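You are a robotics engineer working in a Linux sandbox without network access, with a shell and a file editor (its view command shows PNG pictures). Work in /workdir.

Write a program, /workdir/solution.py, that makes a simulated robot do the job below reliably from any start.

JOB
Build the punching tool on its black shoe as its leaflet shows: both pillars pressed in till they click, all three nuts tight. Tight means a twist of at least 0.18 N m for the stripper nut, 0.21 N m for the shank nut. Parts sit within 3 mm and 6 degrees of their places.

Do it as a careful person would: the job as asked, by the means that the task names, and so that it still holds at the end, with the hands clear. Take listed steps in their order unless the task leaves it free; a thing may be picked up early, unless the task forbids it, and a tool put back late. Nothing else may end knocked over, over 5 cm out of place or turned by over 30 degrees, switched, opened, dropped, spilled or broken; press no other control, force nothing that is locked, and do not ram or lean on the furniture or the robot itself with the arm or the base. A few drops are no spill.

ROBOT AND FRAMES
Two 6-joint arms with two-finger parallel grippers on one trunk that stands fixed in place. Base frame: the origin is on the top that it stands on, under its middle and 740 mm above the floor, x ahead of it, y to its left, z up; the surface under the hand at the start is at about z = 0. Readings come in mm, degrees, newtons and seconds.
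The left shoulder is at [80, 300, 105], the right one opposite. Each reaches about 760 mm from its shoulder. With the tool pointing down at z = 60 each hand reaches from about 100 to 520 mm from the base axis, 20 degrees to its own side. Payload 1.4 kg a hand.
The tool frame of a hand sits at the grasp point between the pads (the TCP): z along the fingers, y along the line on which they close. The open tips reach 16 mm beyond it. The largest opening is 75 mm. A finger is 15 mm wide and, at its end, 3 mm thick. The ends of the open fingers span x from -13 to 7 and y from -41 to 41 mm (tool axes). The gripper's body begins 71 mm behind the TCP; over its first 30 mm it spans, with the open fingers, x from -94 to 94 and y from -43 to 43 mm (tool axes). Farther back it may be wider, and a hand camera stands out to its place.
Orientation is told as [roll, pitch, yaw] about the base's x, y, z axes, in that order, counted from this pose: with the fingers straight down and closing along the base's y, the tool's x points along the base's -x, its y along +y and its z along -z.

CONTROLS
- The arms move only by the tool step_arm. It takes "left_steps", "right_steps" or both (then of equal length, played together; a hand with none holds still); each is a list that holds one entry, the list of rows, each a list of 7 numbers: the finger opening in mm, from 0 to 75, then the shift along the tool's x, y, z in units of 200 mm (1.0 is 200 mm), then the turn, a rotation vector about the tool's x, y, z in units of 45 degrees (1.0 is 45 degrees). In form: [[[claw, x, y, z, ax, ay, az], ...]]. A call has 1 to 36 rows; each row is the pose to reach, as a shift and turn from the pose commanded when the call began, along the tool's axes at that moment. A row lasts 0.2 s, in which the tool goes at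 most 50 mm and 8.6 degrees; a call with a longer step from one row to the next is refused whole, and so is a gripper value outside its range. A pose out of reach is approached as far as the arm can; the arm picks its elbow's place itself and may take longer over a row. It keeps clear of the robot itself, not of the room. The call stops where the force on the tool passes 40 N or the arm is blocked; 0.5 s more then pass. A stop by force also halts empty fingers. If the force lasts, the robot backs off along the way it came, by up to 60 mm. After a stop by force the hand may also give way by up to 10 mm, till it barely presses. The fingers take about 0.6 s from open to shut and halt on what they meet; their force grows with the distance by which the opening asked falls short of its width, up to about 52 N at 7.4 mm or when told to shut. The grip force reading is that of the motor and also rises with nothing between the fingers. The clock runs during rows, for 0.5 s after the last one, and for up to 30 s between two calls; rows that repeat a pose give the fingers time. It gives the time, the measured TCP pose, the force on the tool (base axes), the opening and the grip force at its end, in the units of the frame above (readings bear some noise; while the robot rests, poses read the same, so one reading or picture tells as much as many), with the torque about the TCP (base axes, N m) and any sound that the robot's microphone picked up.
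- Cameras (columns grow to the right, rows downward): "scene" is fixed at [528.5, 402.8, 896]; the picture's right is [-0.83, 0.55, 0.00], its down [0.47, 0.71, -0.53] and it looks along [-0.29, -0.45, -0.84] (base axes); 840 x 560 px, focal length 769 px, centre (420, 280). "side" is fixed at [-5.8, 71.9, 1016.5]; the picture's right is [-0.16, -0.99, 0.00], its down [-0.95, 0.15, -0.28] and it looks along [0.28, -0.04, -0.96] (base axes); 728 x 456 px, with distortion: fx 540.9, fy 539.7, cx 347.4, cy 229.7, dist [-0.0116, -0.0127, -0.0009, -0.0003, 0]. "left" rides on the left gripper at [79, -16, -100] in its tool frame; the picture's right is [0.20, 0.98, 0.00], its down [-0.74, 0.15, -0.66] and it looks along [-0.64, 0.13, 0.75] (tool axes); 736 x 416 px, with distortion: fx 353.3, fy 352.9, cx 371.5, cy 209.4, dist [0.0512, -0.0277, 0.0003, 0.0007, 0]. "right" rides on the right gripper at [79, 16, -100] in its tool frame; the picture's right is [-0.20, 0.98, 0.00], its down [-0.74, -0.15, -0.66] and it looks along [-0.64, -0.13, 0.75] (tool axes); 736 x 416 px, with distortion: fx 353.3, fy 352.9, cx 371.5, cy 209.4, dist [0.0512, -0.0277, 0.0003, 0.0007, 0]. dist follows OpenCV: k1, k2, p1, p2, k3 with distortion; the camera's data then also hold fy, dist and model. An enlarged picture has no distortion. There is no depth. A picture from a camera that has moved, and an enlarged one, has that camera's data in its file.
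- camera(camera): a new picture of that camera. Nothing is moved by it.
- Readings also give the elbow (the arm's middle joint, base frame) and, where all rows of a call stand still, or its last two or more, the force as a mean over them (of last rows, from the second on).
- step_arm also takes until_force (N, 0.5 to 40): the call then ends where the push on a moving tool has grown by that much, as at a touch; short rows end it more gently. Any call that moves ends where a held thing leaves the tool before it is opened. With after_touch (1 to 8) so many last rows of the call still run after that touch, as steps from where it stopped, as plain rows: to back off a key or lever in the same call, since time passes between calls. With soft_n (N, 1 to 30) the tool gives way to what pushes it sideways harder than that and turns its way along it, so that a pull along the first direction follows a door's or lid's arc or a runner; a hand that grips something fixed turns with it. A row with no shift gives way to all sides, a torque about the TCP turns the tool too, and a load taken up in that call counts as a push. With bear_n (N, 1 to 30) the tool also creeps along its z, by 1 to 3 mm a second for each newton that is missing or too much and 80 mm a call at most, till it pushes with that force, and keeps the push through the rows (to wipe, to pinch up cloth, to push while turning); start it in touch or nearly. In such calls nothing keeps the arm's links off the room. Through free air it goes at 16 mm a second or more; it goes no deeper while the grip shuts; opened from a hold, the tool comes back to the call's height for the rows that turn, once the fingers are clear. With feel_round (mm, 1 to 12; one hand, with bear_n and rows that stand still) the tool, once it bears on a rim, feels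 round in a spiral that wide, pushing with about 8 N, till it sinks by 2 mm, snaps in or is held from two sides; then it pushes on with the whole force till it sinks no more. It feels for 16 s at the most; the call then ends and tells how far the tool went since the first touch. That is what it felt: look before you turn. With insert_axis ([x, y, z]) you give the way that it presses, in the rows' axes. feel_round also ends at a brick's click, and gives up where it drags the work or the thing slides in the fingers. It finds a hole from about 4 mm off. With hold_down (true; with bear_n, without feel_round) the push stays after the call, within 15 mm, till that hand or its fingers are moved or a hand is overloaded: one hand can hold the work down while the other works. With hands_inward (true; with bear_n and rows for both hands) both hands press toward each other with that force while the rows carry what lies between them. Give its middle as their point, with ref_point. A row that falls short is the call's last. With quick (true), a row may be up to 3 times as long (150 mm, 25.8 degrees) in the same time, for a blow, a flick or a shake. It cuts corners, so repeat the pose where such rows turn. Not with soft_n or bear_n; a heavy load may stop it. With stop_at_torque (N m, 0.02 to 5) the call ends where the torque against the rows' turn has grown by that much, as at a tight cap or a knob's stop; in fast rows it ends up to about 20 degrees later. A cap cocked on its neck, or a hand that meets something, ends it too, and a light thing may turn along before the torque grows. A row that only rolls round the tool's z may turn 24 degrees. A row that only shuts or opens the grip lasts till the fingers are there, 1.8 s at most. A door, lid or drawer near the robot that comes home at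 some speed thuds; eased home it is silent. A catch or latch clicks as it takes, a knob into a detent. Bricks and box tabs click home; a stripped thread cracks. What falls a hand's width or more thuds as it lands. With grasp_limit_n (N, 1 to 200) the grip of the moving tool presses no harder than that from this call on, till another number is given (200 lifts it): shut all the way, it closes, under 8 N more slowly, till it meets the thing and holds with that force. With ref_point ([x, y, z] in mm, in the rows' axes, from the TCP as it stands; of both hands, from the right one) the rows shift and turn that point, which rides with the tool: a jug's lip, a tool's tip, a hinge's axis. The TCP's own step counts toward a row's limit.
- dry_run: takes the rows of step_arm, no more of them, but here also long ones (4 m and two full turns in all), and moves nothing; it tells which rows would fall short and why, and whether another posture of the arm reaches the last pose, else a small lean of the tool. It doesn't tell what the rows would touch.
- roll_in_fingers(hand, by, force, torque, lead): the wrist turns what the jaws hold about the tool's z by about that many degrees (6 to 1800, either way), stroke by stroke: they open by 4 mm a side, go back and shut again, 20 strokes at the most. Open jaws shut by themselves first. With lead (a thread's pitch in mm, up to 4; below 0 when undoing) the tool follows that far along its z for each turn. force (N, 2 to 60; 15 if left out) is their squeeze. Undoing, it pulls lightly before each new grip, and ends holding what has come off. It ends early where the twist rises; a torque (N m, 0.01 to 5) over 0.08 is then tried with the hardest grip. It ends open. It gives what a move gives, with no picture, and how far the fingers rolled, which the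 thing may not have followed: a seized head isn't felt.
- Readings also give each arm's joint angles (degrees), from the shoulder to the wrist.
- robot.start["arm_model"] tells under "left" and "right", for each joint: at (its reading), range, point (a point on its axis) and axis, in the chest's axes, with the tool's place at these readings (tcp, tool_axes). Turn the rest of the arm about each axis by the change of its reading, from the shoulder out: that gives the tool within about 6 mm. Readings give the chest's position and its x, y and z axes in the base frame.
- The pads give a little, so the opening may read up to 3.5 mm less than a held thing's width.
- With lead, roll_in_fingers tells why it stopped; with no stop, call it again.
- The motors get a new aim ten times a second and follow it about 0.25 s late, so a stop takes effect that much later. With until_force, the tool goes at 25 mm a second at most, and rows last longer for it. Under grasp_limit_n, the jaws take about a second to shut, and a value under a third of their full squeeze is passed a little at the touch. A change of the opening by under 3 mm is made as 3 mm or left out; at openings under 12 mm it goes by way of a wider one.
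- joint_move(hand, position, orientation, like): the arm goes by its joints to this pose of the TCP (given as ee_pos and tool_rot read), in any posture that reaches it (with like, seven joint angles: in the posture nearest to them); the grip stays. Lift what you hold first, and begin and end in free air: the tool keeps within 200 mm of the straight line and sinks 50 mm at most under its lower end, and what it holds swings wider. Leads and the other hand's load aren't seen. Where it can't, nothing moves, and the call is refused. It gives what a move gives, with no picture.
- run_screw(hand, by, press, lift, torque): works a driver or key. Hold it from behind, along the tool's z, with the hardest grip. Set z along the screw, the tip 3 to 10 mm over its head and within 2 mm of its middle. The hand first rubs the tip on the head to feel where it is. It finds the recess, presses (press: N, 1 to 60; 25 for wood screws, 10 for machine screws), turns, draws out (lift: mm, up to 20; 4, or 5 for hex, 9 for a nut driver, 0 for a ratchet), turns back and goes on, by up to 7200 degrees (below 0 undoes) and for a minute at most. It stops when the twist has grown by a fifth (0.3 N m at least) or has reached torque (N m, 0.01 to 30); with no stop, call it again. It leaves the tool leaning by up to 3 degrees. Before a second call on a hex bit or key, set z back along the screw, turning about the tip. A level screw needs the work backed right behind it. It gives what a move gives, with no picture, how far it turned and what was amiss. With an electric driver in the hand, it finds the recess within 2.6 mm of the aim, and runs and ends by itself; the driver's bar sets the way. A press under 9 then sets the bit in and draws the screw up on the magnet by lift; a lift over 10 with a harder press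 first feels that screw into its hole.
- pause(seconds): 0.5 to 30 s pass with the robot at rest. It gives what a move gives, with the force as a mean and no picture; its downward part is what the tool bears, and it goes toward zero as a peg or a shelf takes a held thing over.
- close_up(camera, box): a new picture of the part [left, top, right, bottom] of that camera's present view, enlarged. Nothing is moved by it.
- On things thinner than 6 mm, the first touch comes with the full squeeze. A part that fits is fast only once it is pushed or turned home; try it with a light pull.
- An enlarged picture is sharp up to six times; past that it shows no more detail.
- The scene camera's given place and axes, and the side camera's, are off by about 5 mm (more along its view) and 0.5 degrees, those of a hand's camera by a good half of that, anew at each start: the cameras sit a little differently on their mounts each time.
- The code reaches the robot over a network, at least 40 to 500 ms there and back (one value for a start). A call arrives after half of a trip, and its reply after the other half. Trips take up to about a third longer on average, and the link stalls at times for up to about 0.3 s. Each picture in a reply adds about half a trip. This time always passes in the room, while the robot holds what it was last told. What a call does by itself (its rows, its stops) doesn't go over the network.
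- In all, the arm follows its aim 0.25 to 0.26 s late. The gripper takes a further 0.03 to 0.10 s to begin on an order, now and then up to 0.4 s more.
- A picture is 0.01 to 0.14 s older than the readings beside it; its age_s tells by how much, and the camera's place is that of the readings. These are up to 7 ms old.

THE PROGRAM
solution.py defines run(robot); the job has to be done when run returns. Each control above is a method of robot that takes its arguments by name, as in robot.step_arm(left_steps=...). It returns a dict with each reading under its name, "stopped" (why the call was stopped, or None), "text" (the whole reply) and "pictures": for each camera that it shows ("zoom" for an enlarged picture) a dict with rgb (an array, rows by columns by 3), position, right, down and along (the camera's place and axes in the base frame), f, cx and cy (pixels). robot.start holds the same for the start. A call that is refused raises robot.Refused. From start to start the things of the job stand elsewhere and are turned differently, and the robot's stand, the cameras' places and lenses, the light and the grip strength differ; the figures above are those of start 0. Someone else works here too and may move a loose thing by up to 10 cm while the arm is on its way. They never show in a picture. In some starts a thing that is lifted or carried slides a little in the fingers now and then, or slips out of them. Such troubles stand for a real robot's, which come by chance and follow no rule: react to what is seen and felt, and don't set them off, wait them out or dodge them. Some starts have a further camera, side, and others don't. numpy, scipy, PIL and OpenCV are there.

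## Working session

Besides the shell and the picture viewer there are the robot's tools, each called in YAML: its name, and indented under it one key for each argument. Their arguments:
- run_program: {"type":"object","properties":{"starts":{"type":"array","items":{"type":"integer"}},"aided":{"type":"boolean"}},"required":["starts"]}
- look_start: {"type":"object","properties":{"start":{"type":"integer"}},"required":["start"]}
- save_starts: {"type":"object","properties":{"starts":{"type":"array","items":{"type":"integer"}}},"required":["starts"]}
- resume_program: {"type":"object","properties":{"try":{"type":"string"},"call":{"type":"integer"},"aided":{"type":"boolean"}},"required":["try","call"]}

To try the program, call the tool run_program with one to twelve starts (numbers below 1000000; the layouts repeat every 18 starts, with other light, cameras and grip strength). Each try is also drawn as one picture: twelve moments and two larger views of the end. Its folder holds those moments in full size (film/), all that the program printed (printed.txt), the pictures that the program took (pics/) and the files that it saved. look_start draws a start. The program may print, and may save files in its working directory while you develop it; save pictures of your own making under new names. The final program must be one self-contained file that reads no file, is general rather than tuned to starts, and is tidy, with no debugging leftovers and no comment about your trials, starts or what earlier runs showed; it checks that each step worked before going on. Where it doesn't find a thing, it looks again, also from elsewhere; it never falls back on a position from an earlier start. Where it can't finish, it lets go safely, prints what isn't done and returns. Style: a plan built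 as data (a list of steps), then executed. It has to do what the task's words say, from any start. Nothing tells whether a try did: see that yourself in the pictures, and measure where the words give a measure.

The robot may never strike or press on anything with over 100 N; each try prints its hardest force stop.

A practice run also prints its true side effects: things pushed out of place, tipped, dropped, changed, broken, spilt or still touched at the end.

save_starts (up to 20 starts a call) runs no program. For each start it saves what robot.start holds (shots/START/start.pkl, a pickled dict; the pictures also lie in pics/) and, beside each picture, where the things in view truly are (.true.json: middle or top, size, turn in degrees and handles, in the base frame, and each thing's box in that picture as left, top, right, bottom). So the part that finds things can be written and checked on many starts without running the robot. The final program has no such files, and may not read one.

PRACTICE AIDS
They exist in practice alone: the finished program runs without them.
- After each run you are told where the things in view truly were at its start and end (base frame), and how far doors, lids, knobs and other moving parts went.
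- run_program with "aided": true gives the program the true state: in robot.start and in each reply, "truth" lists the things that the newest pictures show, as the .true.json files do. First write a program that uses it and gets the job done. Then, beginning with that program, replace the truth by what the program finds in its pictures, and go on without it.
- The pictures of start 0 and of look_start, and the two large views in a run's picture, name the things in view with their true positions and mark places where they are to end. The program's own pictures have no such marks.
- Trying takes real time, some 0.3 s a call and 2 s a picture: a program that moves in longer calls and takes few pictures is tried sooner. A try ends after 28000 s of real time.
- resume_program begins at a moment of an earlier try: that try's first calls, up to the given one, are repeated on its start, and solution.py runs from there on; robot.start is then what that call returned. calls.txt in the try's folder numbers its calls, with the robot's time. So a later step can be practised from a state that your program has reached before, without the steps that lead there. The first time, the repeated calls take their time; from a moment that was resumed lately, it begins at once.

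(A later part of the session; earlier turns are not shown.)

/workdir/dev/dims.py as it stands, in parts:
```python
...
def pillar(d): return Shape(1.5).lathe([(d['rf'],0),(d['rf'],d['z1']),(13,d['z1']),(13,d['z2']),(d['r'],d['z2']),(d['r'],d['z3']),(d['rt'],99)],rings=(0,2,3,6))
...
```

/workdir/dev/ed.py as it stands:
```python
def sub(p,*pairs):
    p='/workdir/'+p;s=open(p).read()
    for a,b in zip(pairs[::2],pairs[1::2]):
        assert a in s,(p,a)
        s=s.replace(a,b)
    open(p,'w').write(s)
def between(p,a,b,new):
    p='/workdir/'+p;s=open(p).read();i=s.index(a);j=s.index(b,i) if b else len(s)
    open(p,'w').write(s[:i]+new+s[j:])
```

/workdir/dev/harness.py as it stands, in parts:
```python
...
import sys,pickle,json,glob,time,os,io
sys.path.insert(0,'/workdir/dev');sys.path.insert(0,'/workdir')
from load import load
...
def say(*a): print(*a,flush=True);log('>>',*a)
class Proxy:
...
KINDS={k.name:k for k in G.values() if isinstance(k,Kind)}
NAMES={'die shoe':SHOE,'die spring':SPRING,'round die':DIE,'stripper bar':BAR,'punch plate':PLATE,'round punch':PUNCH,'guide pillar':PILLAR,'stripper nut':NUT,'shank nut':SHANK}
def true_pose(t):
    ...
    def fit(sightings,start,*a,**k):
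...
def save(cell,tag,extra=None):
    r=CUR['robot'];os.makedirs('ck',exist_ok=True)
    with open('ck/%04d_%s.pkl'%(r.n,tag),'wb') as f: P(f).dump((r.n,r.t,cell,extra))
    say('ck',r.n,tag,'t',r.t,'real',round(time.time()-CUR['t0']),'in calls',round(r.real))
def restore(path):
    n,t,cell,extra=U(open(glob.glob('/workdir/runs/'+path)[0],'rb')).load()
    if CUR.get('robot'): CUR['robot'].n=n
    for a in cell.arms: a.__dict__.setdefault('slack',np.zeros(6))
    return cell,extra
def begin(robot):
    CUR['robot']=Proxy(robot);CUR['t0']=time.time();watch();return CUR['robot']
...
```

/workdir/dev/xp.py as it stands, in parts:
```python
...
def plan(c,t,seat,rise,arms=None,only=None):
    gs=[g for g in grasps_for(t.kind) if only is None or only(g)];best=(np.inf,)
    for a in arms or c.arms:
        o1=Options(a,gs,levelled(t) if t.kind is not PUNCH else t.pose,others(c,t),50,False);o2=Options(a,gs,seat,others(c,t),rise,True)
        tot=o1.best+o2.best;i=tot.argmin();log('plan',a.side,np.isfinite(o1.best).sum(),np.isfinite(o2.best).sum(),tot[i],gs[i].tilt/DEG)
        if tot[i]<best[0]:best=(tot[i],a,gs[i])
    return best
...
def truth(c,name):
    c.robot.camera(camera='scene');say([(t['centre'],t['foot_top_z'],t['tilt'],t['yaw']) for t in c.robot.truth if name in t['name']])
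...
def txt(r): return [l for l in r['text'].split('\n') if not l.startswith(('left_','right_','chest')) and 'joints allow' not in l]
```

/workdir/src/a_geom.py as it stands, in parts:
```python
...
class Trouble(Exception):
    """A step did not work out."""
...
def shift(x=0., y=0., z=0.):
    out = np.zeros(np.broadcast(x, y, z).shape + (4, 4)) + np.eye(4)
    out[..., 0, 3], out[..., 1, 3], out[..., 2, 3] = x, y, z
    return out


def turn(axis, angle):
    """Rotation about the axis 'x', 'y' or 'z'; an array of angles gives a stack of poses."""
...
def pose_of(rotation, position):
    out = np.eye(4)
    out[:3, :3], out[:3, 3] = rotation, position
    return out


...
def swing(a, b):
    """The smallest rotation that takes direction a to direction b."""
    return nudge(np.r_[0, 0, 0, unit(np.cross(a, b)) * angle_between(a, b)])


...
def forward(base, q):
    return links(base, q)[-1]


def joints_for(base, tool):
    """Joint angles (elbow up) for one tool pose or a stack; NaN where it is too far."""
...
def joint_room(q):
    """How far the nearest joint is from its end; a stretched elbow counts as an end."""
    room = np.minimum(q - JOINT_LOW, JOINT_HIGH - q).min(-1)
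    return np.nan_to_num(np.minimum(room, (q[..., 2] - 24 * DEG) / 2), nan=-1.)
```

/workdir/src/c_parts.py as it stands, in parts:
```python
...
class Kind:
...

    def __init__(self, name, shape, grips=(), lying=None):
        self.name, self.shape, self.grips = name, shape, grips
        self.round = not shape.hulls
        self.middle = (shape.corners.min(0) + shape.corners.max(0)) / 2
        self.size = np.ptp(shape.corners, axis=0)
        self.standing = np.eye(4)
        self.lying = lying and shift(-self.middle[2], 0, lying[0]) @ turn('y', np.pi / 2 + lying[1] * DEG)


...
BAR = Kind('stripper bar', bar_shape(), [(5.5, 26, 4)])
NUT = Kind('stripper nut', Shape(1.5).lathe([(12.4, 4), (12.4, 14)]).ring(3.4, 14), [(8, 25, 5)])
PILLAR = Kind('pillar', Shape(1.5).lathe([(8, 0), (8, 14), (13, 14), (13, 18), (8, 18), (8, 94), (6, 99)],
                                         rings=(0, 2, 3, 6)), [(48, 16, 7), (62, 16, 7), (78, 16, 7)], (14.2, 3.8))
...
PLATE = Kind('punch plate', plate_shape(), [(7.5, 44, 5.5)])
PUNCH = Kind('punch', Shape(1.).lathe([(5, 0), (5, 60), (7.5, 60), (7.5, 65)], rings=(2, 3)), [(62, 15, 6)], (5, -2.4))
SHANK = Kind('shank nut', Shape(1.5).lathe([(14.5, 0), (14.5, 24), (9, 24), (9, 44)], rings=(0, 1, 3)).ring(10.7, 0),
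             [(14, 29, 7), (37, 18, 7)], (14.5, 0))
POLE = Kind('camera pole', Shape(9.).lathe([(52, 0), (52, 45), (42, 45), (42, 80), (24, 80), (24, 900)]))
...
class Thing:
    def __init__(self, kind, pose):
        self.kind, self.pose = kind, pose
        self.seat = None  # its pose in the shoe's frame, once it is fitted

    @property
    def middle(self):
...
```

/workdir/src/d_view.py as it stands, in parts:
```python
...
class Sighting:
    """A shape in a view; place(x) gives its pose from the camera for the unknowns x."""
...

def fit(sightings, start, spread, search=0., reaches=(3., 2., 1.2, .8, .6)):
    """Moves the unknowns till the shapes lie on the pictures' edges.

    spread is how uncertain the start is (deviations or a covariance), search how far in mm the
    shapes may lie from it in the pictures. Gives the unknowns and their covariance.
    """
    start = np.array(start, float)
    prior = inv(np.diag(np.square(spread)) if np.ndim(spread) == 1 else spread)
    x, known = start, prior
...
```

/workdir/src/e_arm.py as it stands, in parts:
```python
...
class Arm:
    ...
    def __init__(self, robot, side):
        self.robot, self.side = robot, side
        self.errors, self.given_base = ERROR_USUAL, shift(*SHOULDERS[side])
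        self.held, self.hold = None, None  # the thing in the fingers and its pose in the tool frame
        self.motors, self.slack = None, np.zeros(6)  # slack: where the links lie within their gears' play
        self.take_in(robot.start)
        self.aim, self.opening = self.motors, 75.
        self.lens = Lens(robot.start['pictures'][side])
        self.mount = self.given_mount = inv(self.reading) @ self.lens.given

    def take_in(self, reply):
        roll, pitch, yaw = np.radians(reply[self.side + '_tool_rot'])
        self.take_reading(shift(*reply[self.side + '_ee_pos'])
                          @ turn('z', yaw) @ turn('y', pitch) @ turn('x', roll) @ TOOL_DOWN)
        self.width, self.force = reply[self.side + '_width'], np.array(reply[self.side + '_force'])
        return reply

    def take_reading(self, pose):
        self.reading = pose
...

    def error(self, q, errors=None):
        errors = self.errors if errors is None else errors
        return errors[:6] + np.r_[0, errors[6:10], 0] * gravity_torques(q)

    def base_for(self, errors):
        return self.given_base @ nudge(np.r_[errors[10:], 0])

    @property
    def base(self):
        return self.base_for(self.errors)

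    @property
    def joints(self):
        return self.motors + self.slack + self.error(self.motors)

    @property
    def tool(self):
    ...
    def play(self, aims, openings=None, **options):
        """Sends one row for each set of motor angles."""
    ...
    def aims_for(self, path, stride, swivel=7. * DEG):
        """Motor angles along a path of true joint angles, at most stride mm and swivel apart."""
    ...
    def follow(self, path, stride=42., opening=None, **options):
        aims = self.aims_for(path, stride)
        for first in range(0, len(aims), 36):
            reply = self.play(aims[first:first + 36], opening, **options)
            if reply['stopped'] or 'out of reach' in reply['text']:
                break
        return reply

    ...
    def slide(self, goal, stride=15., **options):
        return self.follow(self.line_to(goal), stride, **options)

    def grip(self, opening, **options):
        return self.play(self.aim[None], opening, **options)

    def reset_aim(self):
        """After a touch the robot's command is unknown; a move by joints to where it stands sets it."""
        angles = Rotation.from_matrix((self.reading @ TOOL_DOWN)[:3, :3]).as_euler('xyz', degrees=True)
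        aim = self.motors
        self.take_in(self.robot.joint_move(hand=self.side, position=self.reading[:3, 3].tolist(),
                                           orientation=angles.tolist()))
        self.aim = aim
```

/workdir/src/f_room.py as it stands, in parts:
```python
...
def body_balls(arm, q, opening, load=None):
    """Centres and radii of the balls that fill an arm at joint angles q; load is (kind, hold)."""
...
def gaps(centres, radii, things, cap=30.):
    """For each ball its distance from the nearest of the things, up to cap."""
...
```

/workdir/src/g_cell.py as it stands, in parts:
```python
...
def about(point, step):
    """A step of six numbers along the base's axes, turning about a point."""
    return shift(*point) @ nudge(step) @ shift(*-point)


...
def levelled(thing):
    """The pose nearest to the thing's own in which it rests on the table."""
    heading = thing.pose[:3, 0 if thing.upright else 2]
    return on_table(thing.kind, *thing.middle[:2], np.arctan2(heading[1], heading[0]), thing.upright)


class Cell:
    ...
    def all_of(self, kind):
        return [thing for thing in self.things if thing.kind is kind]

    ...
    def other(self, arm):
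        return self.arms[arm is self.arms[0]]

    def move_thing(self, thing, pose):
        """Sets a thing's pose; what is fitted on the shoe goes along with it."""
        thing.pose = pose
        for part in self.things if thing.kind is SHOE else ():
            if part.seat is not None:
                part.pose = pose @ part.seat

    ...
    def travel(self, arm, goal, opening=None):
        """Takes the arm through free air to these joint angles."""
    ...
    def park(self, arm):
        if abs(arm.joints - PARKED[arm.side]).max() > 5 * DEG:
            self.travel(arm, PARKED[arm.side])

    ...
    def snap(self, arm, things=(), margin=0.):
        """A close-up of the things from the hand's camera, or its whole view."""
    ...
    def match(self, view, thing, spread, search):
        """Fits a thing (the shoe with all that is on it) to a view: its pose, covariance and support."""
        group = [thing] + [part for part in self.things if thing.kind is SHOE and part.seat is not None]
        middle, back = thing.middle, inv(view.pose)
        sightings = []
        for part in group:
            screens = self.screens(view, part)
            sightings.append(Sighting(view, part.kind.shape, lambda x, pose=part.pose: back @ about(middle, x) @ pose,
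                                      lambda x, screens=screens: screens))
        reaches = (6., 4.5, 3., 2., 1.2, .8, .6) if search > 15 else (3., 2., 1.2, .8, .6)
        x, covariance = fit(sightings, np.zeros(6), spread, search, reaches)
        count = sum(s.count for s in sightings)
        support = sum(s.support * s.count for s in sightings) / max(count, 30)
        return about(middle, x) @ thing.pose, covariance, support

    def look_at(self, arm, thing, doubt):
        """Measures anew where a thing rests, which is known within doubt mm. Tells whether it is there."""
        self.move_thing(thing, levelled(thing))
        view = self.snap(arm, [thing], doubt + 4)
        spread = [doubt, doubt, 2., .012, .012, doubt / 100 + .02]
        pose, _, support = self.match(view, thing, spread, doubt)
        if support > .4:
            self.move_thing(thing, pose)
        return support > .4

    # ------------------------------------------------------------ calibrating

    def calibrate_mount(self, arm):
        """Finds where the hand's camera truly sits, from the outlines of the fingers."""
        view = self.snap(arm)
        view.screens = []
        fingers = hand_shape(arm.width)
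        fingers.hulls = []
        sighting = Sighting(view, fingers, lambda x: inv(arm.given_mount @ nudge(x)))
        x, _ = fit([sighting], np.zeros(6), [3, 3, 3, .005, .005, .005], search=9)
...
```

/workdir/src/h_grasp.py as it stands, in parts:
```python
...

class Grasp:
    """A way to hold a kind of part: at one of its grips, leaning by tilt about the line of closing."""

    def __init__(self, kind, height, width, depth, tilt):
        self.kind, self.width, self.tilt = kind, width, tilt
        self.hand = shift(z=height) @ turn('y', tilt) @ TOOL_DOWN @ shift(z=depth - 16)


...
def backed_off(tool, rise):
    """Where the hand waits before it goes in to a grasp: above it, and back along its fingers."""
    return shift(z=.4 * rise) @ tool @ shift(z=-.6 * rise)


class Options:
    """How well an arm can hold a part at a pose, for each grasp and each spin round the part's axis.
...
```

```bash
cd /workdir && cat > src/j_skills.py <<'E'


# ---------------------------------------------------------------- taking parts and setting them down

def best_tool(cell, arm, grasp, thing, pose, rise, carried, inertia=.5):
    """The tool pose and opening for a grasp of a thing at this pose; inertia favours the arm's present posture."""
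    options = Options(arm, [grasp], pose, cell.all_but(thing), rise, carried)
    detour = np.nan_to_num(abs(joints_for(arm.base, options.tools[0]) - arm.joints).max(1))
    best = np.argmin(options.cost[0] + inertia * detour)
    if not np.isfinite(options.cost[0, best]):
        raise Trouble(f'the {arm.side} hand has no room to hold the {thing.kind.name}')
    return options.tools[0, best], options.opening[0, best]


def check_hold(cell, arm, view):
    """Measures how the part lies in the fingers."""
    thing, hold = arm.held, arm.hold
    middle = hold[:3, :3] @ thing.kind.middle + hold[:3, 3]
    sighting = Sighting(view, thing.kind.shape, lambda x: inv(arm.mount) @ about(middle, x) @ hold)
    for spread, search in (([2, 1, 1.5, .015, .04, .015], 5), ([8, 1, 8, .015, .25, .05], 16)):
        x, _ = fit([sighting], np.zeros(6), spread, search, WIDE if search > 5 else NARROW)
        if sighting.support > .5:
            arm.hold = about(middle, x) @ hold
            thing.pose = arm.tool @ arm.hold
            return
    raise Trouble(f'the {thing.kind.name} is not seen in the fingers')


def take(cell, arm, thing, grasp):
    """Picks a part up. Tells False, with the hand empty, if it was not quite where it was expected."""
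    cell.park(cell.other(arm))
    tool, opening = best_tool(cell, arm, grasp, thing, levelled(thing), APPROACH, False)
    cell.travel(arm, joints_for(arm.base, backed_off(tool, APPROACH)), opening)
    expected = thing.middle
    if not cell.look_at(arm, thing, 12) or norm(thing.middle - expected) > 6:
        return False
    tool, opening = best_tool(cell, arm, grasp, thing, levelled(thing), APPROACH, False, inertia=20)
    tool = thing.pose @ inv(levelled(thing)) @ tool
    way = joints_for(arm.base, np.array([backed_off(tool, rise) for rise in (42, 30, 20, 10, 0)]))
    if arm.follow(way, 10, opening)['stopped']:
        raise Trouble(f'the hand met something on its way to the {thing.kind.name}')
    arm.grip(0, grasp_limit_n=200)
    if abs(arm.width + 1 - grasp.width) > 3.5:
        raise Trouble(f'the fingers missed the {thing.kind.name}')
    thing.pose = tool @ inv(grasp.hand)
    arm.held, arm.hold, thing.propped = thing, inv(arm.tool) @ thing.pose, False
    arm.slide(shift(z=APPROACH * .7) @ arm.tool)
    check_hold(cell, arm, cell.snap(arm, [thing], 8))
    return True


def lined_up(arm, tool, target):
    """The tool pose near this one that brings the held part onto the target's axis."""
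    part = tool @ arm.hold
    if arm.held.kind.round:
        target = pose_of((swing(part[:3, 2], target[:3, 2]) @ part)[:3, :3], target[:3, 3])
    elif target[:3, 0] @ part[:3, 0] < 0:
        target = target @ turn('z', np.pi)
    return target @ inv(arm.hold)


def sink(arm, force, way, **options):
    """Lets the hand go straight down by up to way mm, pressing with this force."""
    down = (arm.tool[:3, :3].T @ -UP).tolist()
    return arm.play(np.tile(arm.aim, (int(np.clip(5 + way / 2.4, 5, 36)), 1)),
                    bear_n=force, insert_axis=down, **options)


def let_go(arm, rise):
    arm.held = None
    arm.grip(min(arm.width + 10, 75))
    arm.reset_aim()
    arm.slide(backed_off(arm.tool, rise), 10)


def set_down(cell, arm, grasp, rest):
    """Lays or stands the held part on the table."""
    thing = arm.held
    tool = lined_up(arm, best_tool(cell, arm, grasp, thing, rest, 30, True)[0], rest)
    cell.travel(arm, joints_for(arm.base, shift(z=30) @ tool))
    check_hold(cell, arm, cell.snap(arm, [thing], 8))
    arm.slide(shift(z=5) @ lined_up(arm, tool, rest), 10)
    sink(arm, 3, 6)
    let_go(arm, APPROACH)
    thing.pose = rest


def insert(cell, arm, grasp, seat, lead_in):
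    """Sets the held part on its seat, which it begins to enter lead_in mm higher."""
    thing, shoe = arm.held, cell.shoe
    tool = best_tool(cell, arm, grasp, thing, shoe.pose @ seat, lead_in + HOVER, True)[0]

    def over(rise):
        return lined_up(arm, tool, shoe.pose @ shift(z=rise) @ seat)

    def height():
        return (inv(shoe.pose @ seat) @ thing.pose)[2, 3]

    cell.travel(arm, joints_for(arm.base, over(lead_in + HOVER)))
    for attempt in range(3):
        for rise in (HOVER - 6, 3):
            view = cell.snap(arm, [shoe, thing], 6)
            check_hold(cell, arm, view)
            cell.find_shoe(view)
            arm.slide(over(lead_in + rise), 5)
        for force in (4, 6, 8):
            sink(arm, force, height())
            if height() < thing.kind.drop + 2.5:
                let_go(arm, APPROACH)
                thing.seat, thing.pose = seat, shoe.pose @ seat
                return
        arm.reset_aim()
        arm.slide(shift(z=lead_in + HOVER - height()) @ arm.tool, 8)
    raise Trouble(f'the {thing.kind.name} does not go onto its seat')


# ---------------------------------------------------------------- pressing and screwing

def press_home(cell, pillar):
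    """Presses on a pillar's top with the shut fingers till it clicks."""
    push = Grasp(PILLAR, PILLAR.size[2], 0, 0, 0)
    arm = min(cell.arms, key=lambda arm: Options(arm, [push], pillar.pose, cell.all_but(pillar), 25, True).best[0])
    cell.park(cell.other(arm))
    touch = inv(cell.shoe.pose) @ best_tool(cell, arm, push, pillar, pillar.pose, 25, True)[0]
    cell.travel(arm, joints_for(arm.base, shift(z=25) @ cell.shoe.pose @ touch), 0)
    cell.find_shoe(cell.snap(arm, [cell.shoe, pillar], 6))
    arm.slide(shift(z=3) @ cell.shoe.pose @ touch, 8)
    arm.heard = ''
    for force in (8, 14, 20, 25, 30):
        if 'snap' not in arm.heard:
            sink(arm, force, 6)
    arm.slide(shift(z=force + 5) @ arm.tool, 10)
    arm.reset_aim()
    arm.slide(shift(z=25) @ cell.shoe.pose @ touch, 10)
    if 'snap' not in arm.heard:
        raise Trouble('the pillar does not click')


def widest_sweep(cell, nut, hand):
    """The arm that can turn the nut farthest in one stroke, and the tool's spins, clockwise."""
    spins, best = np.arange(360, -360, -5) * DEG, (None, [])
    for arm in cell.arms:
        tools = nut.pose @ turn('z', spins) @ hand
        q = joints_for(arm.base, np.array([shift(z=-8) @ tools, shift(z=4) @ tools]))
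        free = joint_room(q).min(0) > 3 * DEG
        if free.any():
            centres, radii = body_balls(arm, q[1, free], nut.kind.size[0] + 17)
            free[free] = gaps(centres, radii, cell.all_but(nut)).min(1) > 2
        for run in np.split(np.arange(len(spins)), np.flatnonzero(np.diff(free)) + 1):
            if free[run[0]] and len(run) > len(best[1]):
                best = arm, spins[run]
    if len(best[1]) < 12:
        raise Trouble(f'no hand can turn the {nut.kind.name}')
    return best


def screw_down(cell, nut, seat, pitch, torque):
    """Runs a nut down its thread to this seat and tightens it by the torque."""
    hand, wide = shift(z=nut.kind.knurl + 16) @ TOOL_DOWN, nut.kind.size[0] + 17
    arm, spins = widest_sweep(cell, nut, hand)
    cell.park(cell.other(arm))

    def sweep(spins, drop=0.):
        tools = cell.shoe.pose @ nut.seat @ shift(z=-np.linspace(0, drop, len(spins))) @ turn('z', spins) @ hand
        return joints_for(arm.base, tools)

    def stroke(force, swivel, limit):
        """Grips, turns till the twist grows by limit and goes back. Tells whether the twist stopped it."""
        arm.grip(0, grasp_limit_n=force)
        if abs(arm.width + 1 - nut.kind.size[0]) > 3.5:
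            raise Trouble(f'the fingers missed the {nut.kind.name}')
        drop = min(pitch * (spins[0] - spins[-1]) / (2 * np.pi), nut.seat[2, 3] - seat[2, 3])
        aims = arm.aims_for(sweep(spins, drop), 40, swivel)[:36]
        stopped = arm.play(aims, stop_at_torque=limit, quick=swivel > 8.5 * DEG)['stopped'] or ''
        arm.grip(wide)
        done = np.argmin(abs(sweep(spins) - arm.joints).max(1))
        nut.seat = shift(z=-drop * done / len(spins)) @ nut.seat
        arm.play(arm.aims_for(sweep(spins[done::-1]), 20, 22 * DEG), quick=True)
        return 'torque' in stopped

    start = forward(arm.base, sweep(spins[:1])[0])
    cell.travel(arm, joints_for(arm.base, shift(z=22) @ start), wide)
    cell.find_shoe(cell.snap(arm, [cell.shoe, nut], 6))
    arm.slide(forward(arm.base, sweep(spins[:1])[0]), 8)
    turns = (nut.seat[2, 3] - seat[2, 3]) / pitch + 3
    tight = any(stroke(25, 16 * DEG, .15) and stroke(200, 3 * DEG, torque)
                for _ in range(int(turns * 2 * np.pi / (spins[0] - spins[-1])) + 1))
    arm.slide(shift(z=22) @ arm.tool, 10)
    if not tight:
        raise Trouble(f'the {nut.kind.name} does not get tight')
    nut.seat, nut.pose = seat, cell.shoe.pose @ seat
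E
cd dev && python - <<'E'
from ed import *
sub('src/d_view.py',"def fit(sightings, start, spread, search=0., reaches=(3., 2., 1.2, .8, .6)):","NARROW = (3., 2., 1.2, .8, .6)\nWIDE = (6., 4.5, *NARROW)\n\n\ndef fit(sightings, start, spread, search=0., reaches=NARROW):")
sub('src/g_cell.py',"""        reaches = (6., 4.5, 3., 2., 1.2, .8, .6) if search > 15 else (3., 2., 1.2, .8, .6)
        x, covariance = fit(sightings, np.zeros(6), spread, search, reaches)""","""        x, covariance = fit(sightings, np.zeros(6), spread, search, WIDE if search > 15 else NARROW)""",
"""    @property
    def shoe(self):""","""    def all_but(self, thing):
        return [other for other in self.things if other is not thing]

    @property
    def shoe(self):""",
"""    # ------------------------------------------------------------ calibrating
""","""    def find_shoe(self, view):
        pose, _, support = self.match(view, self.shoe, [5, 5, 3, .012, .012, .02], 6)
        if support < .4:
            raise Trouble('the shoe is not where it was')
        self.move_thing(self.shoe, pose)

    # ------------------------------------------------------------ calibrating
""",
"""    heading = thing.pose[:3, 0 if thing.upright else 2]
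""","""    if thing.propped:
        return thing.pose
    heading = thing.pose[:3, 0 if thing.upright else 2]
""")
sub('src/c_parts.py',"""    def __init__(self, name, shape, grips=(), lying=None):
        self.name, self.shape, self.grips = name, shape, grips
""","""    def __init__(self, name, shape, grips=(), lying=None, foot=0., drop=0., knurl=None):
        self.name, self.shape, self.grips, self.drop, self.knurl = name, shape, grips, drop, knurl
""","self.standing = np.eye(4)","self.standing = shift(z=foot)",
"[(8, 25, 5)])","[(8, 25, 5)], knurl=4.5)",
"[(62, 15, 6)], (5, -2.4))","[(62, 15, 5)], (5, -2.4), foot=4, drop=3)",
"[(14, 29, 7), (37, 18, 7)], (14.5, 0))","[(14, 29, 7), (37, 18, 7)], (14.5, 0), knurl=11)",
"""once it is fitted
""","""once it is fitted
        self.propped = False  # it rests on something other than the table
""")
sub('src/e_arm.py',"""        self.motors, self.slack = None""","""        self.heard = ''
        self.motors, self.slack = None""",
"""        return reply

    def take_reading""","""        self.heard += ' '.join(re.findall('heard: .*', reply.get('text', '')))
        return reply

    def take_reading""")
sub('src/h_grasp.py',"class Grasp:","APPROACH, HOVER = 50., 15.\n\n\nclass Grasp:")
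sub('dev/harness.py',"    for a in cell.arms: a.__dict__.setdefault('slack',np.zeros(6))","    for a in cell.arms: a.__dict__.setdefault('heard','')\n    for t in cell.things: t.__dict__.setdefault('propped',False)")
E
cat > /workdir/solution.py <<'E'
import sys;sys.path.insert(0,'/workdir/dev')
from xp import *
def run(robot):
    robot=begin(robot);c,rec=restore('013_start0/ck/*tight.pkl')
    a=c.arms[1];a.grip(40);a.reset_aim();a.slide(shift(z=30)@a.tool)
    t=c.all_of(NUT)[0];t.seat=shift(0,30,44);t.pose=c.shoe.pose@t.seat
    def put(t,seat,lead):
        cost,a,g=plan(c,t,c.shoe.pose@seat,lead+HOVER);say('plan',t.kind.name,cost,a.side,g.tilt/DEG)
        take(c,a,t,g) or take(c,a,t,g)
        insert(c,a,g,seat,lead);truth(c,{NUT:'stripper nut'}.get(t.kind,t.kind.name));save(c,t.kind.name.split()[-1])
    t=c.all_of(NUT)[1];put(t,shift(0,-30,50),5)
    screw_down(c,t,shift(0,-30,44),1,.25);truth(c,'stripper nut');save(c,'tight2')
    for t,x in zip(sorted(c.all_of(PILLAR),key=lambda t:t.middle[1]),(55,-55)):
        put(t,shift(x,0,6),14);press_home(c,t);truth(c,'pillar');t.seat=shift(x,0,5);save(c,'click')
E
```

```text
(no output)
```

resume_program:
  try: "013_start0"
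  call: 148
  aided: true

```text
start 0: the program crashed; ended at 514 s after 113 calls; force stops 0; side effects: none; picture: runs/016_start0/film.png
truly, at the start (base frame, mm): die shoe middle [330.0, -50.0, 28.0], turned -90.0 degrees; die spring middle [231.0, -39.0, 22.0], turned -11.0 degrees; die spring middle [476.0, -7.0, 22.0], turned -32.0 degrees; round die middle [217.0, 118.0, 11.0], turned -98.0 degrees; stripper bar middle [277.0, -242.0, 5.0], turned -111.0 degrees; punch plate middle [112.0, -110.0, 13.0], turned 135.0 degrees; round punch middle [400.0, 145.0, 37.0], turned -90.0 degrees; guide pillar middle [443.0, 104.0, 11.0], turned -83.0 degrees; stripper nut middle [479.0, -284.0, 7.0], turned -78.0 degrees; guide pillar middle [442.0, -199.0, 11.0], turned 160.0 degrees; stripper nut middle [394.0, -292.0, 7.0], turned 89.0 degrees; shank nut middle [241.0, -105.0, 15.0], turned -55.0 degrees; round stone middle [384.0, 322.0, 10.0], turned -90.0 degrees; hexagon stone middle [386.0, 378.0, 9.0], turned -76.0 degrees; hexagon stone middle [278.0, 320.0, 9.0], turned -50.0 degrees; necklace leaflet middle [609.0, 540.0, 133.0], turned -90.0 degrees
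truly, at the end (base frame, mm): die shoe middle [330.0, -50.0, 28.0], turned -90.0 degrees; die spring middle [231.0, -39.0, 22.0], turned -11.0 degrees; die spring middle [476.0, -7.0, 22.0], turned -32.0 degrees; round die middle [330.0, -50.0, 21.0], turned -104.0 degrees; stripper bar middle [330.0, -50.0, 39.0], turned -91.0 degrees; punch plate middle [112.0, -110.0, 13.0], turned 135.0 degrees; round punch middle [400.0, 145.0, 37.0], turned -90.0 degrees; guide pillar middle [330.0, 5.0, 56.0], turned 165.0 degrees; stripper nut middle [360.0, -50.0, 51.0], turned -55.0 degrees; guide pillar middle [330.0, -105.0, 55.0], turned -89.0 degrees; stripper nut middle [300.0, -50.0, 51.0], turned 73.0 degrees; shank nut middle [241.0, -105.0, 15.0], turned -55.0 degrees; hexagon stone middle [278.0, 320.0, 9.0], turned -50.0 degrees; round stone middle [384.0, 322.0, 10.0], turned -90.0 degrees; hexagon stone middle [386.0, 378.0, 9.0], turned -76.0 degrees
plan stripper nut 1.64655154574114 right -7.499999999999999
[([360.0, -50.0, 51.0], [44.0, 58.0], 0, -55.0), ([300.0, -50.0, 57.0], [50.0, 64.0], 0, 90.0)]
ck 167 nut t 321.2 real 23 in calls 22
[([360.0, -50.0, 51.0], [44.0, 58.0], 0, -55.0), ([300.0, -50.0, 51.0], [44.0, 58.0], 0, 73.0)]
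ck 217 tight2 t 436.2 real 180 in calls 178
plan pillar 3.08196157798508 right 67.5
[([443.0, 104.0, 11.0], [-5.0, 27.0], 94, -83.0), ([330.0, -105.0, 56.0], [6.0, 105.0], 0, -89.0)]
ck 234 pillar t 463.0 real 203 in calls 200
[([443.0, 104.0, 11.0], [-5.0, 27.0], 94, -83.0), ([330.0, -105.0, 55.0], [5.0, 104.0], 0, -89.0)]
ck 244 click t 479.0 real 225 in calls 221
plan pillar 6.587196739266489 right 52.5
[([330.0, 5.0, 56.0], [6.0, 105.0], 0, 165.0), ([330.0, -105.0, 55.0], [5.0, 104.0], 0, -89.0)]
ck 260 pillar t 506.9 real 251 in calls 246
Traceback (most recent call last):
  File "solution.py", line 14, in run
    put(t,shift(x,0,6),14);press_home(c,t);truth(c,'pillar');t.seat=shift(x,0,5);save(c,'click')
                           ~~~~~~~~~~^^^^^
  File "/workdir/src/j_skills.py", line 124, in press_home
    touch = inv(cell.shoe.pose) @ best_tool(cell, arm, push, pillar, pillar.pose, 25, True)[0]
                                  ~~~~~~~~~^^^^^^^^^^^^^^^^^^^^^^^^^^^^^^^^^^^^^^^^^^^^^^^^
  File "/workdir/src/j_skills.py", line 11, in best_tool
    raise Trouble(f'the {arm.side} hand has no room to hold the {thing.kind.name}')
harness.Trouble: the left hand has no room to hold the pillar
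```

```bash
cd /workdir; grep -v '^   fit' runs/016_start0/log.txt | sed -n '22,200p' | cut -c1-235 | awk 'NR<8 || NR>44' 
```

```text
167 camera {'camera': 'scene'}
>> [([360.0, -50.0, 51.0], [44.0, 58.0], 0, -55.0), ([300.0, -50.0, 57.0], [50.0, 64.0], 0, 90.0)]
>> ck 167 nut t 321.2 real 23 in calls 22
168 step_arm right t 325.4 rows 15  [212.6, -351.4, 220.1] [2.6, -39.5, -22.9] F [-0.2, -0.8, 3.0] T [0.01, 0.05, 0.04] w 34.6 0.1  
169 step_arm left t 328.7 rows 13  [294.0, -57.5, 95.8] [-0.2, 2.7, 62.6] F [-3.8, 5.2, -2.8] T [-0.03, -0.04, -0.03] w 41.9 0.1  
170 close_up {'camera': 'left', 'box': [61, 0, 513, 255]}
171 step_arm left t 330.6 rows 3  [295.9, -56.4, 71.8] [-0.6, 2.7, 63.3] F [4.0, -4.9, 1.0] T [-0.01, 0.02, -0.05] w 41.9 0.0  
209 step_arm left t 428.3 rows 16 {'stop_at_torque': 0.15, 'quick': True} [295.8, -55.8, 66.2] [-1.4, 2.3, 43.2] F [1.3, -2.2, 1.2] T [0.16, 0.08, -0.2] w 24.8 25.5 stopped in row 3 (left hand): the torque grew by the amount asked; the
210 step_arm left t 429.2 rows 1  [295.4, -55.2, 65.5] [-1.1, 2.3, 43.7] F [1.1, -1.0, 0.6] T [0.02, -0.01, -0.02] w 41.6 0.0  
211 step_arm left t 430.4 rows 2 {'quick': True} [296.3, -54.4, 66.0] [-0.4, 2.5, 64.2] F [1.1, -0.6, -0.5] T [-0.01, 0.02, -0.03] w 41.6 0.1  
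212 step_arm left t 431.5 rows 1 {'grasp_limit_n': 200} [296.0, -54.3, 65.9] [-0.3, 2.6, 64.2] F [2.5, -1.3, 0.2] T [-0.09, -0.08, 0.04] w 24.8 52.6  
213 step_arm left t 432.7 rows 36 {'stop_at_torque': 0.25, 'quick': False} [296.4, -54.1, 65.8] [-0.1, 2.4, 63.6] F [1.1, -1.5, 1.0] T [0.0, -0.16, -0.05] w 24.8 52.4 stopped in row 3 (left hand): the torque grew by the amount asked; t
214 step_arm left t 433.9 rows 1  [293.8, -51.9, 66.0] [0.8, 2.5, 63.7] F [0.3, 0.3, 2.3] T [0.01, 0.03, 0.0] w 41.6 0.1  
215 step_arm left t 434.8 rows 1 {'quick': True} [295.6, -54.8, 66.2] [-0.5, 2.8, 63.5] F [3.0, -2.1, 0.3] T [0.01, 0.04, -0.05] w 41.6 0.0  
216 step_arm left t 436.2 rows 3  [295.4, -52.4, 86.4] [-0.4, 2.8, 63.8] F [-3.1, 3.5, -1.7] T [-0.03, -0.03, -0.02] w 41.6 0.1  
217 camera {'camera': 'scene'}
>> [([360.0, -50.0, 51.0], [44.0, 58.0], 0, -55.0), ([300.0, -50.0, 51.0], [44.0, 58.0], 0, 73.0)]
>> ck 217 tight2 t 436.2 real 180 in calls 178
plan left 1 46 4.550107433022763 52.5
plan right 17 57 3.08196157798508 67.5
>> plan pillar 3.08196157798508 right 67.5
218 step_arm left t 440.4 rows 13  [214.9, 355.9, 221.6] [0.3, -41.6, 18.6] F [0.4, 1.6, 3.6] T [-0.06, 0.05, -0.04] w 41.6 0.1  
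219 step_arm right t 442.8 rows 8  [398.7, -180.3, 62.4] [0.9, -24.2, -21.7] F [-0.3, -0.8, 1.0] T [-0.04, 0.09, 0.1] w 34.6 0.1  
220 close_up {'camera': 'right', 'box': [196, 29, 539, 223]}
221 step_arm right t 445.2 rows 6  [413.7, -188.6, 14.8] [1.0, -24.5, -21.9] F [0.0, 0.4, 3.1] T [-0.02, 0.03, -0.04] w 34.6 0.1  
222 step_arm right t 446.4 rows 1 {'grasp_limit_n': 200} [414.3, -188.9, 15.0] [1.0, -24.4, -22.0] F [-0.5, 0.8, 0.5] T [-0.07, -0.02, 0.02] w 15.2 52.0  
223 step_arm right t 447.9 rows 3  [409.5, -188.3, 45.7] [0.0, -23.3, -21.0] F [1.3, 0.1, -1.5] T [0.01, 0.08, 0.03] w 15.2 51.9  
224 close_up {'camera': 'right', 'box': [227, 112, 520, 278]}
225 step_arm right t 453.4 rows 21  [334.5, -117.2, 112.4] [-9.0, 65.5, -98.9] F [-3.0, 2.5, -1.4] T [-0.07, 0.01, 0.03] w 15.2 51.9  
226 close_up {'camera': 'right', 'box': [183, 57, 616, 302]}
227 step_arm right t 454.9 rows 1  [333.7, -117.8, 104.7] [-8.8, 66.2, -99.2] F [0.8, -0.4, 1.1] T [-0.06, 0.02, -0.02] w 15.2 52.1  
228 close_up {'camera': 'right', 'box': [176, 49, 623, 302]}
229 step_arm right t 456.4 rows 1  [334.5, -116.8, 103.7] [-8.7, 67.5, -98.9] F [-2.8, 0.5, 1.4] T [-0.17, 0.14, -0.03] w 15.2 51.5  
230 step_arm right t 459.2 rows 10 {'bear_n': 4, 'insert_axis': [-0.9155613274285848, -0.007945421648496185, 0.40209989553845354]} [335.1, -115.9, 89.7] [-7.7, 68.5, -97.9] F [0.5, -2.9, 2.0] T [-0.26, 0.03, -0.02] w 15.2 51.9  
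231 step_arm right t 460.3 rows 1  [334.1, -115.1, 86.8] [-8.9, 68.4, -98.8] F [-0.5, -0.6, -0.2] T [0.01, 0.05, 0.0] w 25.1 0.0  
232 joint_move right t 461.3 rows 0  [334.1, -115.4, 86.6] [-9.2, 68.4, -99.2] F [-0.7, -0.4, 0.0] T [0.02, 0.0, 0.01] w 25.1 0.1  
233 step_arm right t 463.0 rows 5  [335.2, -144.5, 118.4] [-9.3, 68.6, -99.7] F [-0.7, 2.2, -0.7] T [0.02, 0.0, 0.0] w 25.1 0.0  
234 camera {'camera': 'scene'}
>> [([443.0, 104.0, 11.0], [-5.0, 27.0], 94, -83.0), ([330.0, -105.0, 56.0], [6.0, 105.0], 0, -89.0)]
>> ck 234 pillar t 463.0 real 203 in calls 200
235 step_arm right t 466.6 rows 12  [331.2, -105.7, 146.2] [-1.6, 1.0, -77.1] F [2.1, 1.9, 0.0] T [0.02, 0.03, -0.03] w 0.0 38.3  
236 close_up {'camera': 'right', 'box': [227, 0, 536, 175]}
237 step_arm right t 468.5 rows 3  [331.7, -106.6, 122.1] [-1.9, 1.2, -77.4] F [3.0, 1.3, 2.3] T [-0.07, 0.06, -0.03] w 0.0 38.5  
238 step_arm right t 470.6 rows 7 {'bear_n': 8, 'insert_axis': [0.0005458222924267185, -0.0016590300291012853, 0.9999984748475309]} [332.0, -104.7, 121.5] [-0.2, 2.2, -77.3] F [1.1, -0.5, 8.2] T [-0.13, -0.04, -0.01] w 0.0 38.8  
239 step_arm right t 472.9 rows 7 {'bear_n': 14, 'insert_axis': [-0.015685737639588717, -0.03158220110701359, 0.9993780677040786]} [332.8, -103.6, 120.8] [1.5, 3.2, -77.2] F [-3.4, -2.5, 11.1] T [-0.1, -0.1, -0.03] w 0.0 39.1  
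240 step_arm right t 475.1 rows 7 {'bear_n': 20, 'insert_axis': [-0.0318299079511003, -0.061386870616759945, 0.9976063898530853]} [330.8, -105.6, 119.2] [2.0, 3.6, -77.3] F [-1.3, -2.5, 18.2] T [-0.19, -0.03, -0.01] w 0.0 38.3  heard: 
241 step_arm right t 476.6 rows 4  [330.6, -106.1, 120.6] [-1.6, 2.1, -77.4] F [-3.7, -3.3, 0.2] T [0.06, -0.05, 0.0] w 0.0 37.9  
242 joint_move right t 477.6 rows 0  [330.8, -106.4, 121.0] [-1.8, 2.2, -77.5] F [-0.2, -0.2, 1.4] T [-0.03, -0.03, 0.01] w 0.0 38.7  
243 step_arm right t 479.0 rows 3  [330.0, -106.3, 144.8] [-2.1, 1.4, -77.2] F [-3.3, -1.6, -2.6] T [0.01, -0.04, -0.02] w 0.0 38.9  
244 camera {'camera': 'scene'}
>> [([443.0, 104.0, 11.0], [-5.0, 27.0], 94, -83.0), ([330.0, -105.0, 55.0], [5.0, 104.0], 0, -89.0)]
>> ck 244 click t 479.0 real 225 in calls 221
plan left 9 50 inf -135.0
plan right 4 57 6.587196739266489 52.5
>> plan pillar 6.587196739266489 right 52.5
245 step_arm right t 486.1 rows 27  [444.3, 64.2, 59.0] [4.3, -42.2, 92.9] F [-4.5, -4.2, -0.6] T [-0.01, 0.01, -0.07] w 24.1 0.1  
246 close_up {'camera': 'right', 'box': [191, 0, 530, 192]}
247 step_arm right t 488.4 rows 5  [442.2, 85.7, 18.7] [4.4, -42.1, 93.0] F [5.7, 3.1, 1.1] T [-0.07, 0.02, 0.03] w 24.1 0.1  
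248 step_arm right t 489.5 rows 1 {'grasp_limit_n': 200} [442.0, 85.4, 17.8] [4.5, -42.0, 92.9] F [-1.1, -1.7, -0.4] T [0.04, -0.05, 0.01] w 14.9 52.3  
249 step_arm right t 490.8 rows 3  [439.2, 80.7, 43.8] [6.3, -40.8, 91.6] F [0.2, 0.3, -3.0] T [0.0, -0.02, 0.0] w 14.9 51.7  
250 close_up {'camera': 'right', 'box': [236, 104, 492, 249]}
251 step_arm right t 496.8 rows 23  [321.2, 0.8, 90.5] [0.9, 48.8, 164.5] F [0.7, 0.1, 0.4] T [-0.03, 0.11, 0.07] w 14.9 51.7  
252 close_up {'camera': 'right', 'box': [238, 31, 719, 303]}
253 step_arm right t 498.3 rows 1  [323.6, 0.3, 84.2] [0.2, 48.8, 163.6] F [-0.4, 3.2, -0.8] T [-0.01, 0.07, -0.02] w 14.9 52.1  
254 close_up {'camera': 'right', 'box': [233, 23, 734, 306]}
255 step_arm right t 499.8 rows 1  [325.2, 1.3, 84.0] [-0.8, 49.6, 163.0] F [-1.3, 4.0, -0.4] T [0.05, 0.08, -0.05] w 14.9 52.1  
256 step_arm right t 502.8 rows 11 {'bear_n': 4, 'insert_axis': [-0.7815306783778792, -0.0005669989267703976, 0.6238665540533723]} [326.9, 1.2, 69.5] [-1.4, 50.5, 162.5] F [-2.0, 0.4, 2.8] T [-0.01, 0.2, -0.03] w 14.9 51.8  
257 step_arm right t 504.2 rows 1  [326.8, 1.4, 69.9] [-1.4, 50.5, 162.6] F [-0.1, 0.7, -0.1] T [0.01, 0.02, -0.01] w 24.8 0.0  
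258 joint_move right t 505.1 rows 0  [326.5, 1.6, 69.9] [-1.4, 50.5, 162.6] F [-0.2, 0.4, 0.4] T [0.01, 0.01, 0.03] w 24.8 0.2  
259 step_arm right t 506.9 rows 5  [302.8, 7.0, 106.8] [-0.9, 50.5, 163.2] F [1.5, 0.2, -0.9] T [0.0, 0.01, 0.0] w 24.8 0.0  
260 camera {'camera': 'scene'}
>> [([330.0, 5.0, 56.0], [6.0, 105.0], 0, 165.0), ([330.0, -105.0, 55.0], [5.0, 104.0], 0, -89.0)]
>> ck 260 pillar t 506.9 real 251 in calls 246
261 step_arm right t 514.1 rows 30  [210.9, -351.2, 218.0] [2.9, -38.8, -23.4] F [1.0, 2.0, -3.7] T [-0.1, -0.06, 0.01] w 24.8 0.0  
```

```bash
cat > /workdir/solution.py <<'E'
import sys;sys.path.insert(0,'/workdir/dev')
from xp import *
def run(robot):
    robot=begin(robot);c,rec=restore('016_start0/ck/*tight2.pkl')
    a=c.arms[0];t=c.all_of(NUT)[1]
    def nut():
        robot.camera(camera='scene');return [t['yaw'] for t in robot.truth if t['name']=='stripper nut' and abs(t['centre'][0]-300)<5]
    def step(d,n=3,**k):
        aim=joints_for(a.base,forward(a.base,a.aim)@turn('z',d*DEG));r=a.play(np.tile(aim,(n,1)),**k)
        return r
    for k in range(5):
        r=step(2);say('free',np.degrees(a.aim[5]-a.motors[5]).round(2),r['left_ft_torque'],[robot.pause(seconds=.5)['left_ft_torque'][2] for _ in range(3)])
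    say(r['text'])
    a.slide(shift(z=-20.5)@a.tool,8);a.grip(0,grasp_limit_n=200);say(nut())
    for k in range(16):
        r=step(1.5);say(k,np.degrees(a.motors[5]).round(1),np.degrees(a.aim[5]-a.motors[5]).round(2),r['left_ft_torque'],a.force,[robot.pause(seconds=.5)['left_ft_torque'][2] for _ in range(2)],nut(),txt(r)[1:])
    a.grip(42);say(nut())
E
```

```text
(no output)
```

resume_program:
  try: "016_start0"
  call: 217
  aided: true

```text
start 0: the program ran to its end; ended at 533 s after 89 calls; force stops 0; side effects: none; picture: runs/017_start0/film.png
truly, at the start (base frame, mm): die shoe middle [330.0, -50.0, 28.0], turned -90.0 degrees; die spring middle [231.0, -39.0, 22.0], turned -11.0 degrees; die spring middle [476.0, -7.0, 22.0], turned -32.0 degrees; round die middle [217.0, 118.0, 11.0], turned -98.0 degrees; stripper bar middle [277.0, -242.0, 5.0], turned -111.0 degrees; punch plate middle [112.0, -110.0, 13.0], turned 135.0 degrees; round punch middle [400.0, 145.0, 37.0], turned -90.0 degrees; guide pillar middle [443.0, 104.0, 11.0], turned -83.0 degrees; stripper nut middle [479.0, -284.0, 7.0], turned -78.0 degrees; guide pillar middle [442.0, -199.0, 11.0], turned 160.0 degrees; stripper nut middle [394.0, -292.0, 7.0], turned 89.0 degrees; shank nut middle [241.0, -105.0, 15.0], turned -55.0 degrees; round stone middle [384.0, 322.0, 10.0], turned -90.0 degrees; hexagon stone middle [386.0, 378.0, 9.0], turned -76.0 degrees; hexagon stone middle [278.0, 320.0, 9.0], turned -50.0 degrees; necklace leaflet middle [609.0, 540.0, 133.0], turned -90.0 degrees
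truly, at the end (base frame, mm): die shoe middle [330.0, -50.0, 28.0], turned -90.0 degrees; die spring middle [231.0, -39.0, 22.0], turned -11.0 degrees; die spring middle [476.0, -7.0, 22.0], turned -32.0 degrees; stripper bar middle [330.0, -50.0, 39.0], turned -91.0 degrees; punch plate middle [112.0, -110.0, 13.0], turned 135.0 degrees; round punch middle [400.0, 145.0, 37.0], turned -90.0 degrees; guide pillar middle [443.0, 104.0, 11.0], turned -83.0 degrees; guide pillar middle [442.0, -199.0, 11.0], turned 160.0 degrees; stripper nut middle [300.0, -50.0, 51.0], turned 67.0 degrees; shank nut middle [272.0, -150.0, 15.0], turned -5.0 degrees; punching tool leaflet middle [606.0, -51.0, 133.0], turned -90.0 degrees; hexagon stone middle [278.0, 320.0, 9.0], turned -50.0 degrees; round stone middle [384.0, 322.0, 10.0], turned -90.0 degrees; small round stone middle [332.0, 350.0, 9.0], turned -90.0 degrees; square stone middle [280.0, 380.0, 9.0], turned -70.0 degrees; hexagon stone middle [386.0, 378.0, 9.0], turned -76.0 degrees
free 0.79 [-0.03, 0.01, -0.01] [0.02, 0.04, 0.01]
free 0.74 [-0.01, 0.02, 0.03] [0.02, 0.05, 0.0]
free 0.76 [0.03, 0.02, -0.02] [0.01, 0.04, 0.01]
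free 0.51 [0.02, 0.03, 0.01] [-0.01, -0.01, 0.03]
free 0.42 [0.03, 0.04, 0.03] [0.0, 0.01, 0.02]
time_s: 458.0
left_ee_pos: [296.4, -52.8, 91.3]
left_tool_rot: [-1.3, 2.9, 54.1]
left_force: [-1.2, 1.7, -0.2]
left_mean force: [-2.29, 2.08, -1.14]
left_ft_torque: [0.03, 0.04, 0.03]
left_width: 41.6
left_grip_force: 0.0
left_joint angles: [49.4, 29.8, 0.0, 75.1, 73.1, 87.5, 103.6]
left_elbow: [158.0, 185.0, 333.8]
right_ee_pos: [212.3, -351.8, 220.0]
right_tool_rot: [2.6, -39.5, -23.0]
right_force: [0.1, -0.1, 0.4]
right_mean force: [-0.03, 0.28, -0.28]
right_ft_torque: [-0.01, 0.01, 0.01]
right_width: 34.6
right_grip_force: 0.1
right_joint angles: [-20.2, -45.1, 0.0, 114.7, 70.9, 89.2, 2.1]
right_elbow: [-97.2, -242.1, 291.2]
left joints allow a turn about the tool's z of: [230.0, -10.0]
chest position: [0.0, 0.1, 105.0]
chest axes: [[1.0, 0.0, 0.0], [0.0, 1.0, 0.0], [0.0, 0.0, 1.0]]
[73.0]
0 -103.9 1.76 [-0.07, 0.06, 0.07] [-0.7  1.6 -0.9] [0.15, 0.1] [73.0] []
1 -103.7 3.09 [0.17, 0.35, 0.24] [-0.6 -1.  -0.2] [0.24, 0.21] [72.0] []
2 -102.1 3.06 [0.18, 0.29, 0.27] [ 0.  -0.2 -0.6] [0.23, 0.22] [72.0] []
3 -100.1 2.54 [-0.02, 0.07, 0.25] [ 0.9 -0.4  0.6] [0.18, 0.17] [72.0] []
4 -98.6 2.59 [0.13, 0.27, 0.18] [-0.3  0.8 -0.6] [0.19, 0.16] [72.0] []
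5 -96.9 2.41 [0.17, 0.38, 0.15] [-0.4  0.5  0.6] [0.17, 0.16] [72.0] []
6 -94.9 1.89 [0.02, 0.04, 0.17] [-0.3  1.   0.1] [0.12, 0.12] [72.0] []
7 -93.3 1.83 [0.18, 0.37, 0.06] [ 1.5 -1.1 -0.1] [0.07, 0.05] [72.0] []
8 -92.2 2.18 [0.15, 0.32, 0.11] [ 0.7 -0.7  0.2] [0.13, 0.11] [72.0] []
9 -90.9 2.37 [0.26, 0.37, 0.13] [ 0.3 -0.4 -0.2] [0.16, 0.15] [72.0] []
10 -89.8 2.74 [0.12, 0.12, 0.23] [-0.1  0.8 -0.2] [0.24, 0.24] [72.0] []
11 -88.7 3.15 [0.24, 0.24, 0.28] [-0.1  0.6 -0.7] [0.25, 0.26] [71.0] []
12 -87.3 3.27 [0.39, 0.36, 0.27] [-0.3 -1.   0.4] [0.25, 0.26] [70.0] []
13 -85.7 3.15 [-0.01, 0.03, 0.4] [-0.6 -0.6  0.3] [0.38, 0.37] [69.0] []
14 -84.0 2.95 [0.01, 0.07, 0.36] [-1.   1.   0.6] [0.4, 0.33] [68.0] []
15 -82.9 3.25 [0.36, 0.25, 0.39] [ 1.2 -1.9  0.7] [0.39, 0.32] [67.0] []
[67.0]
```

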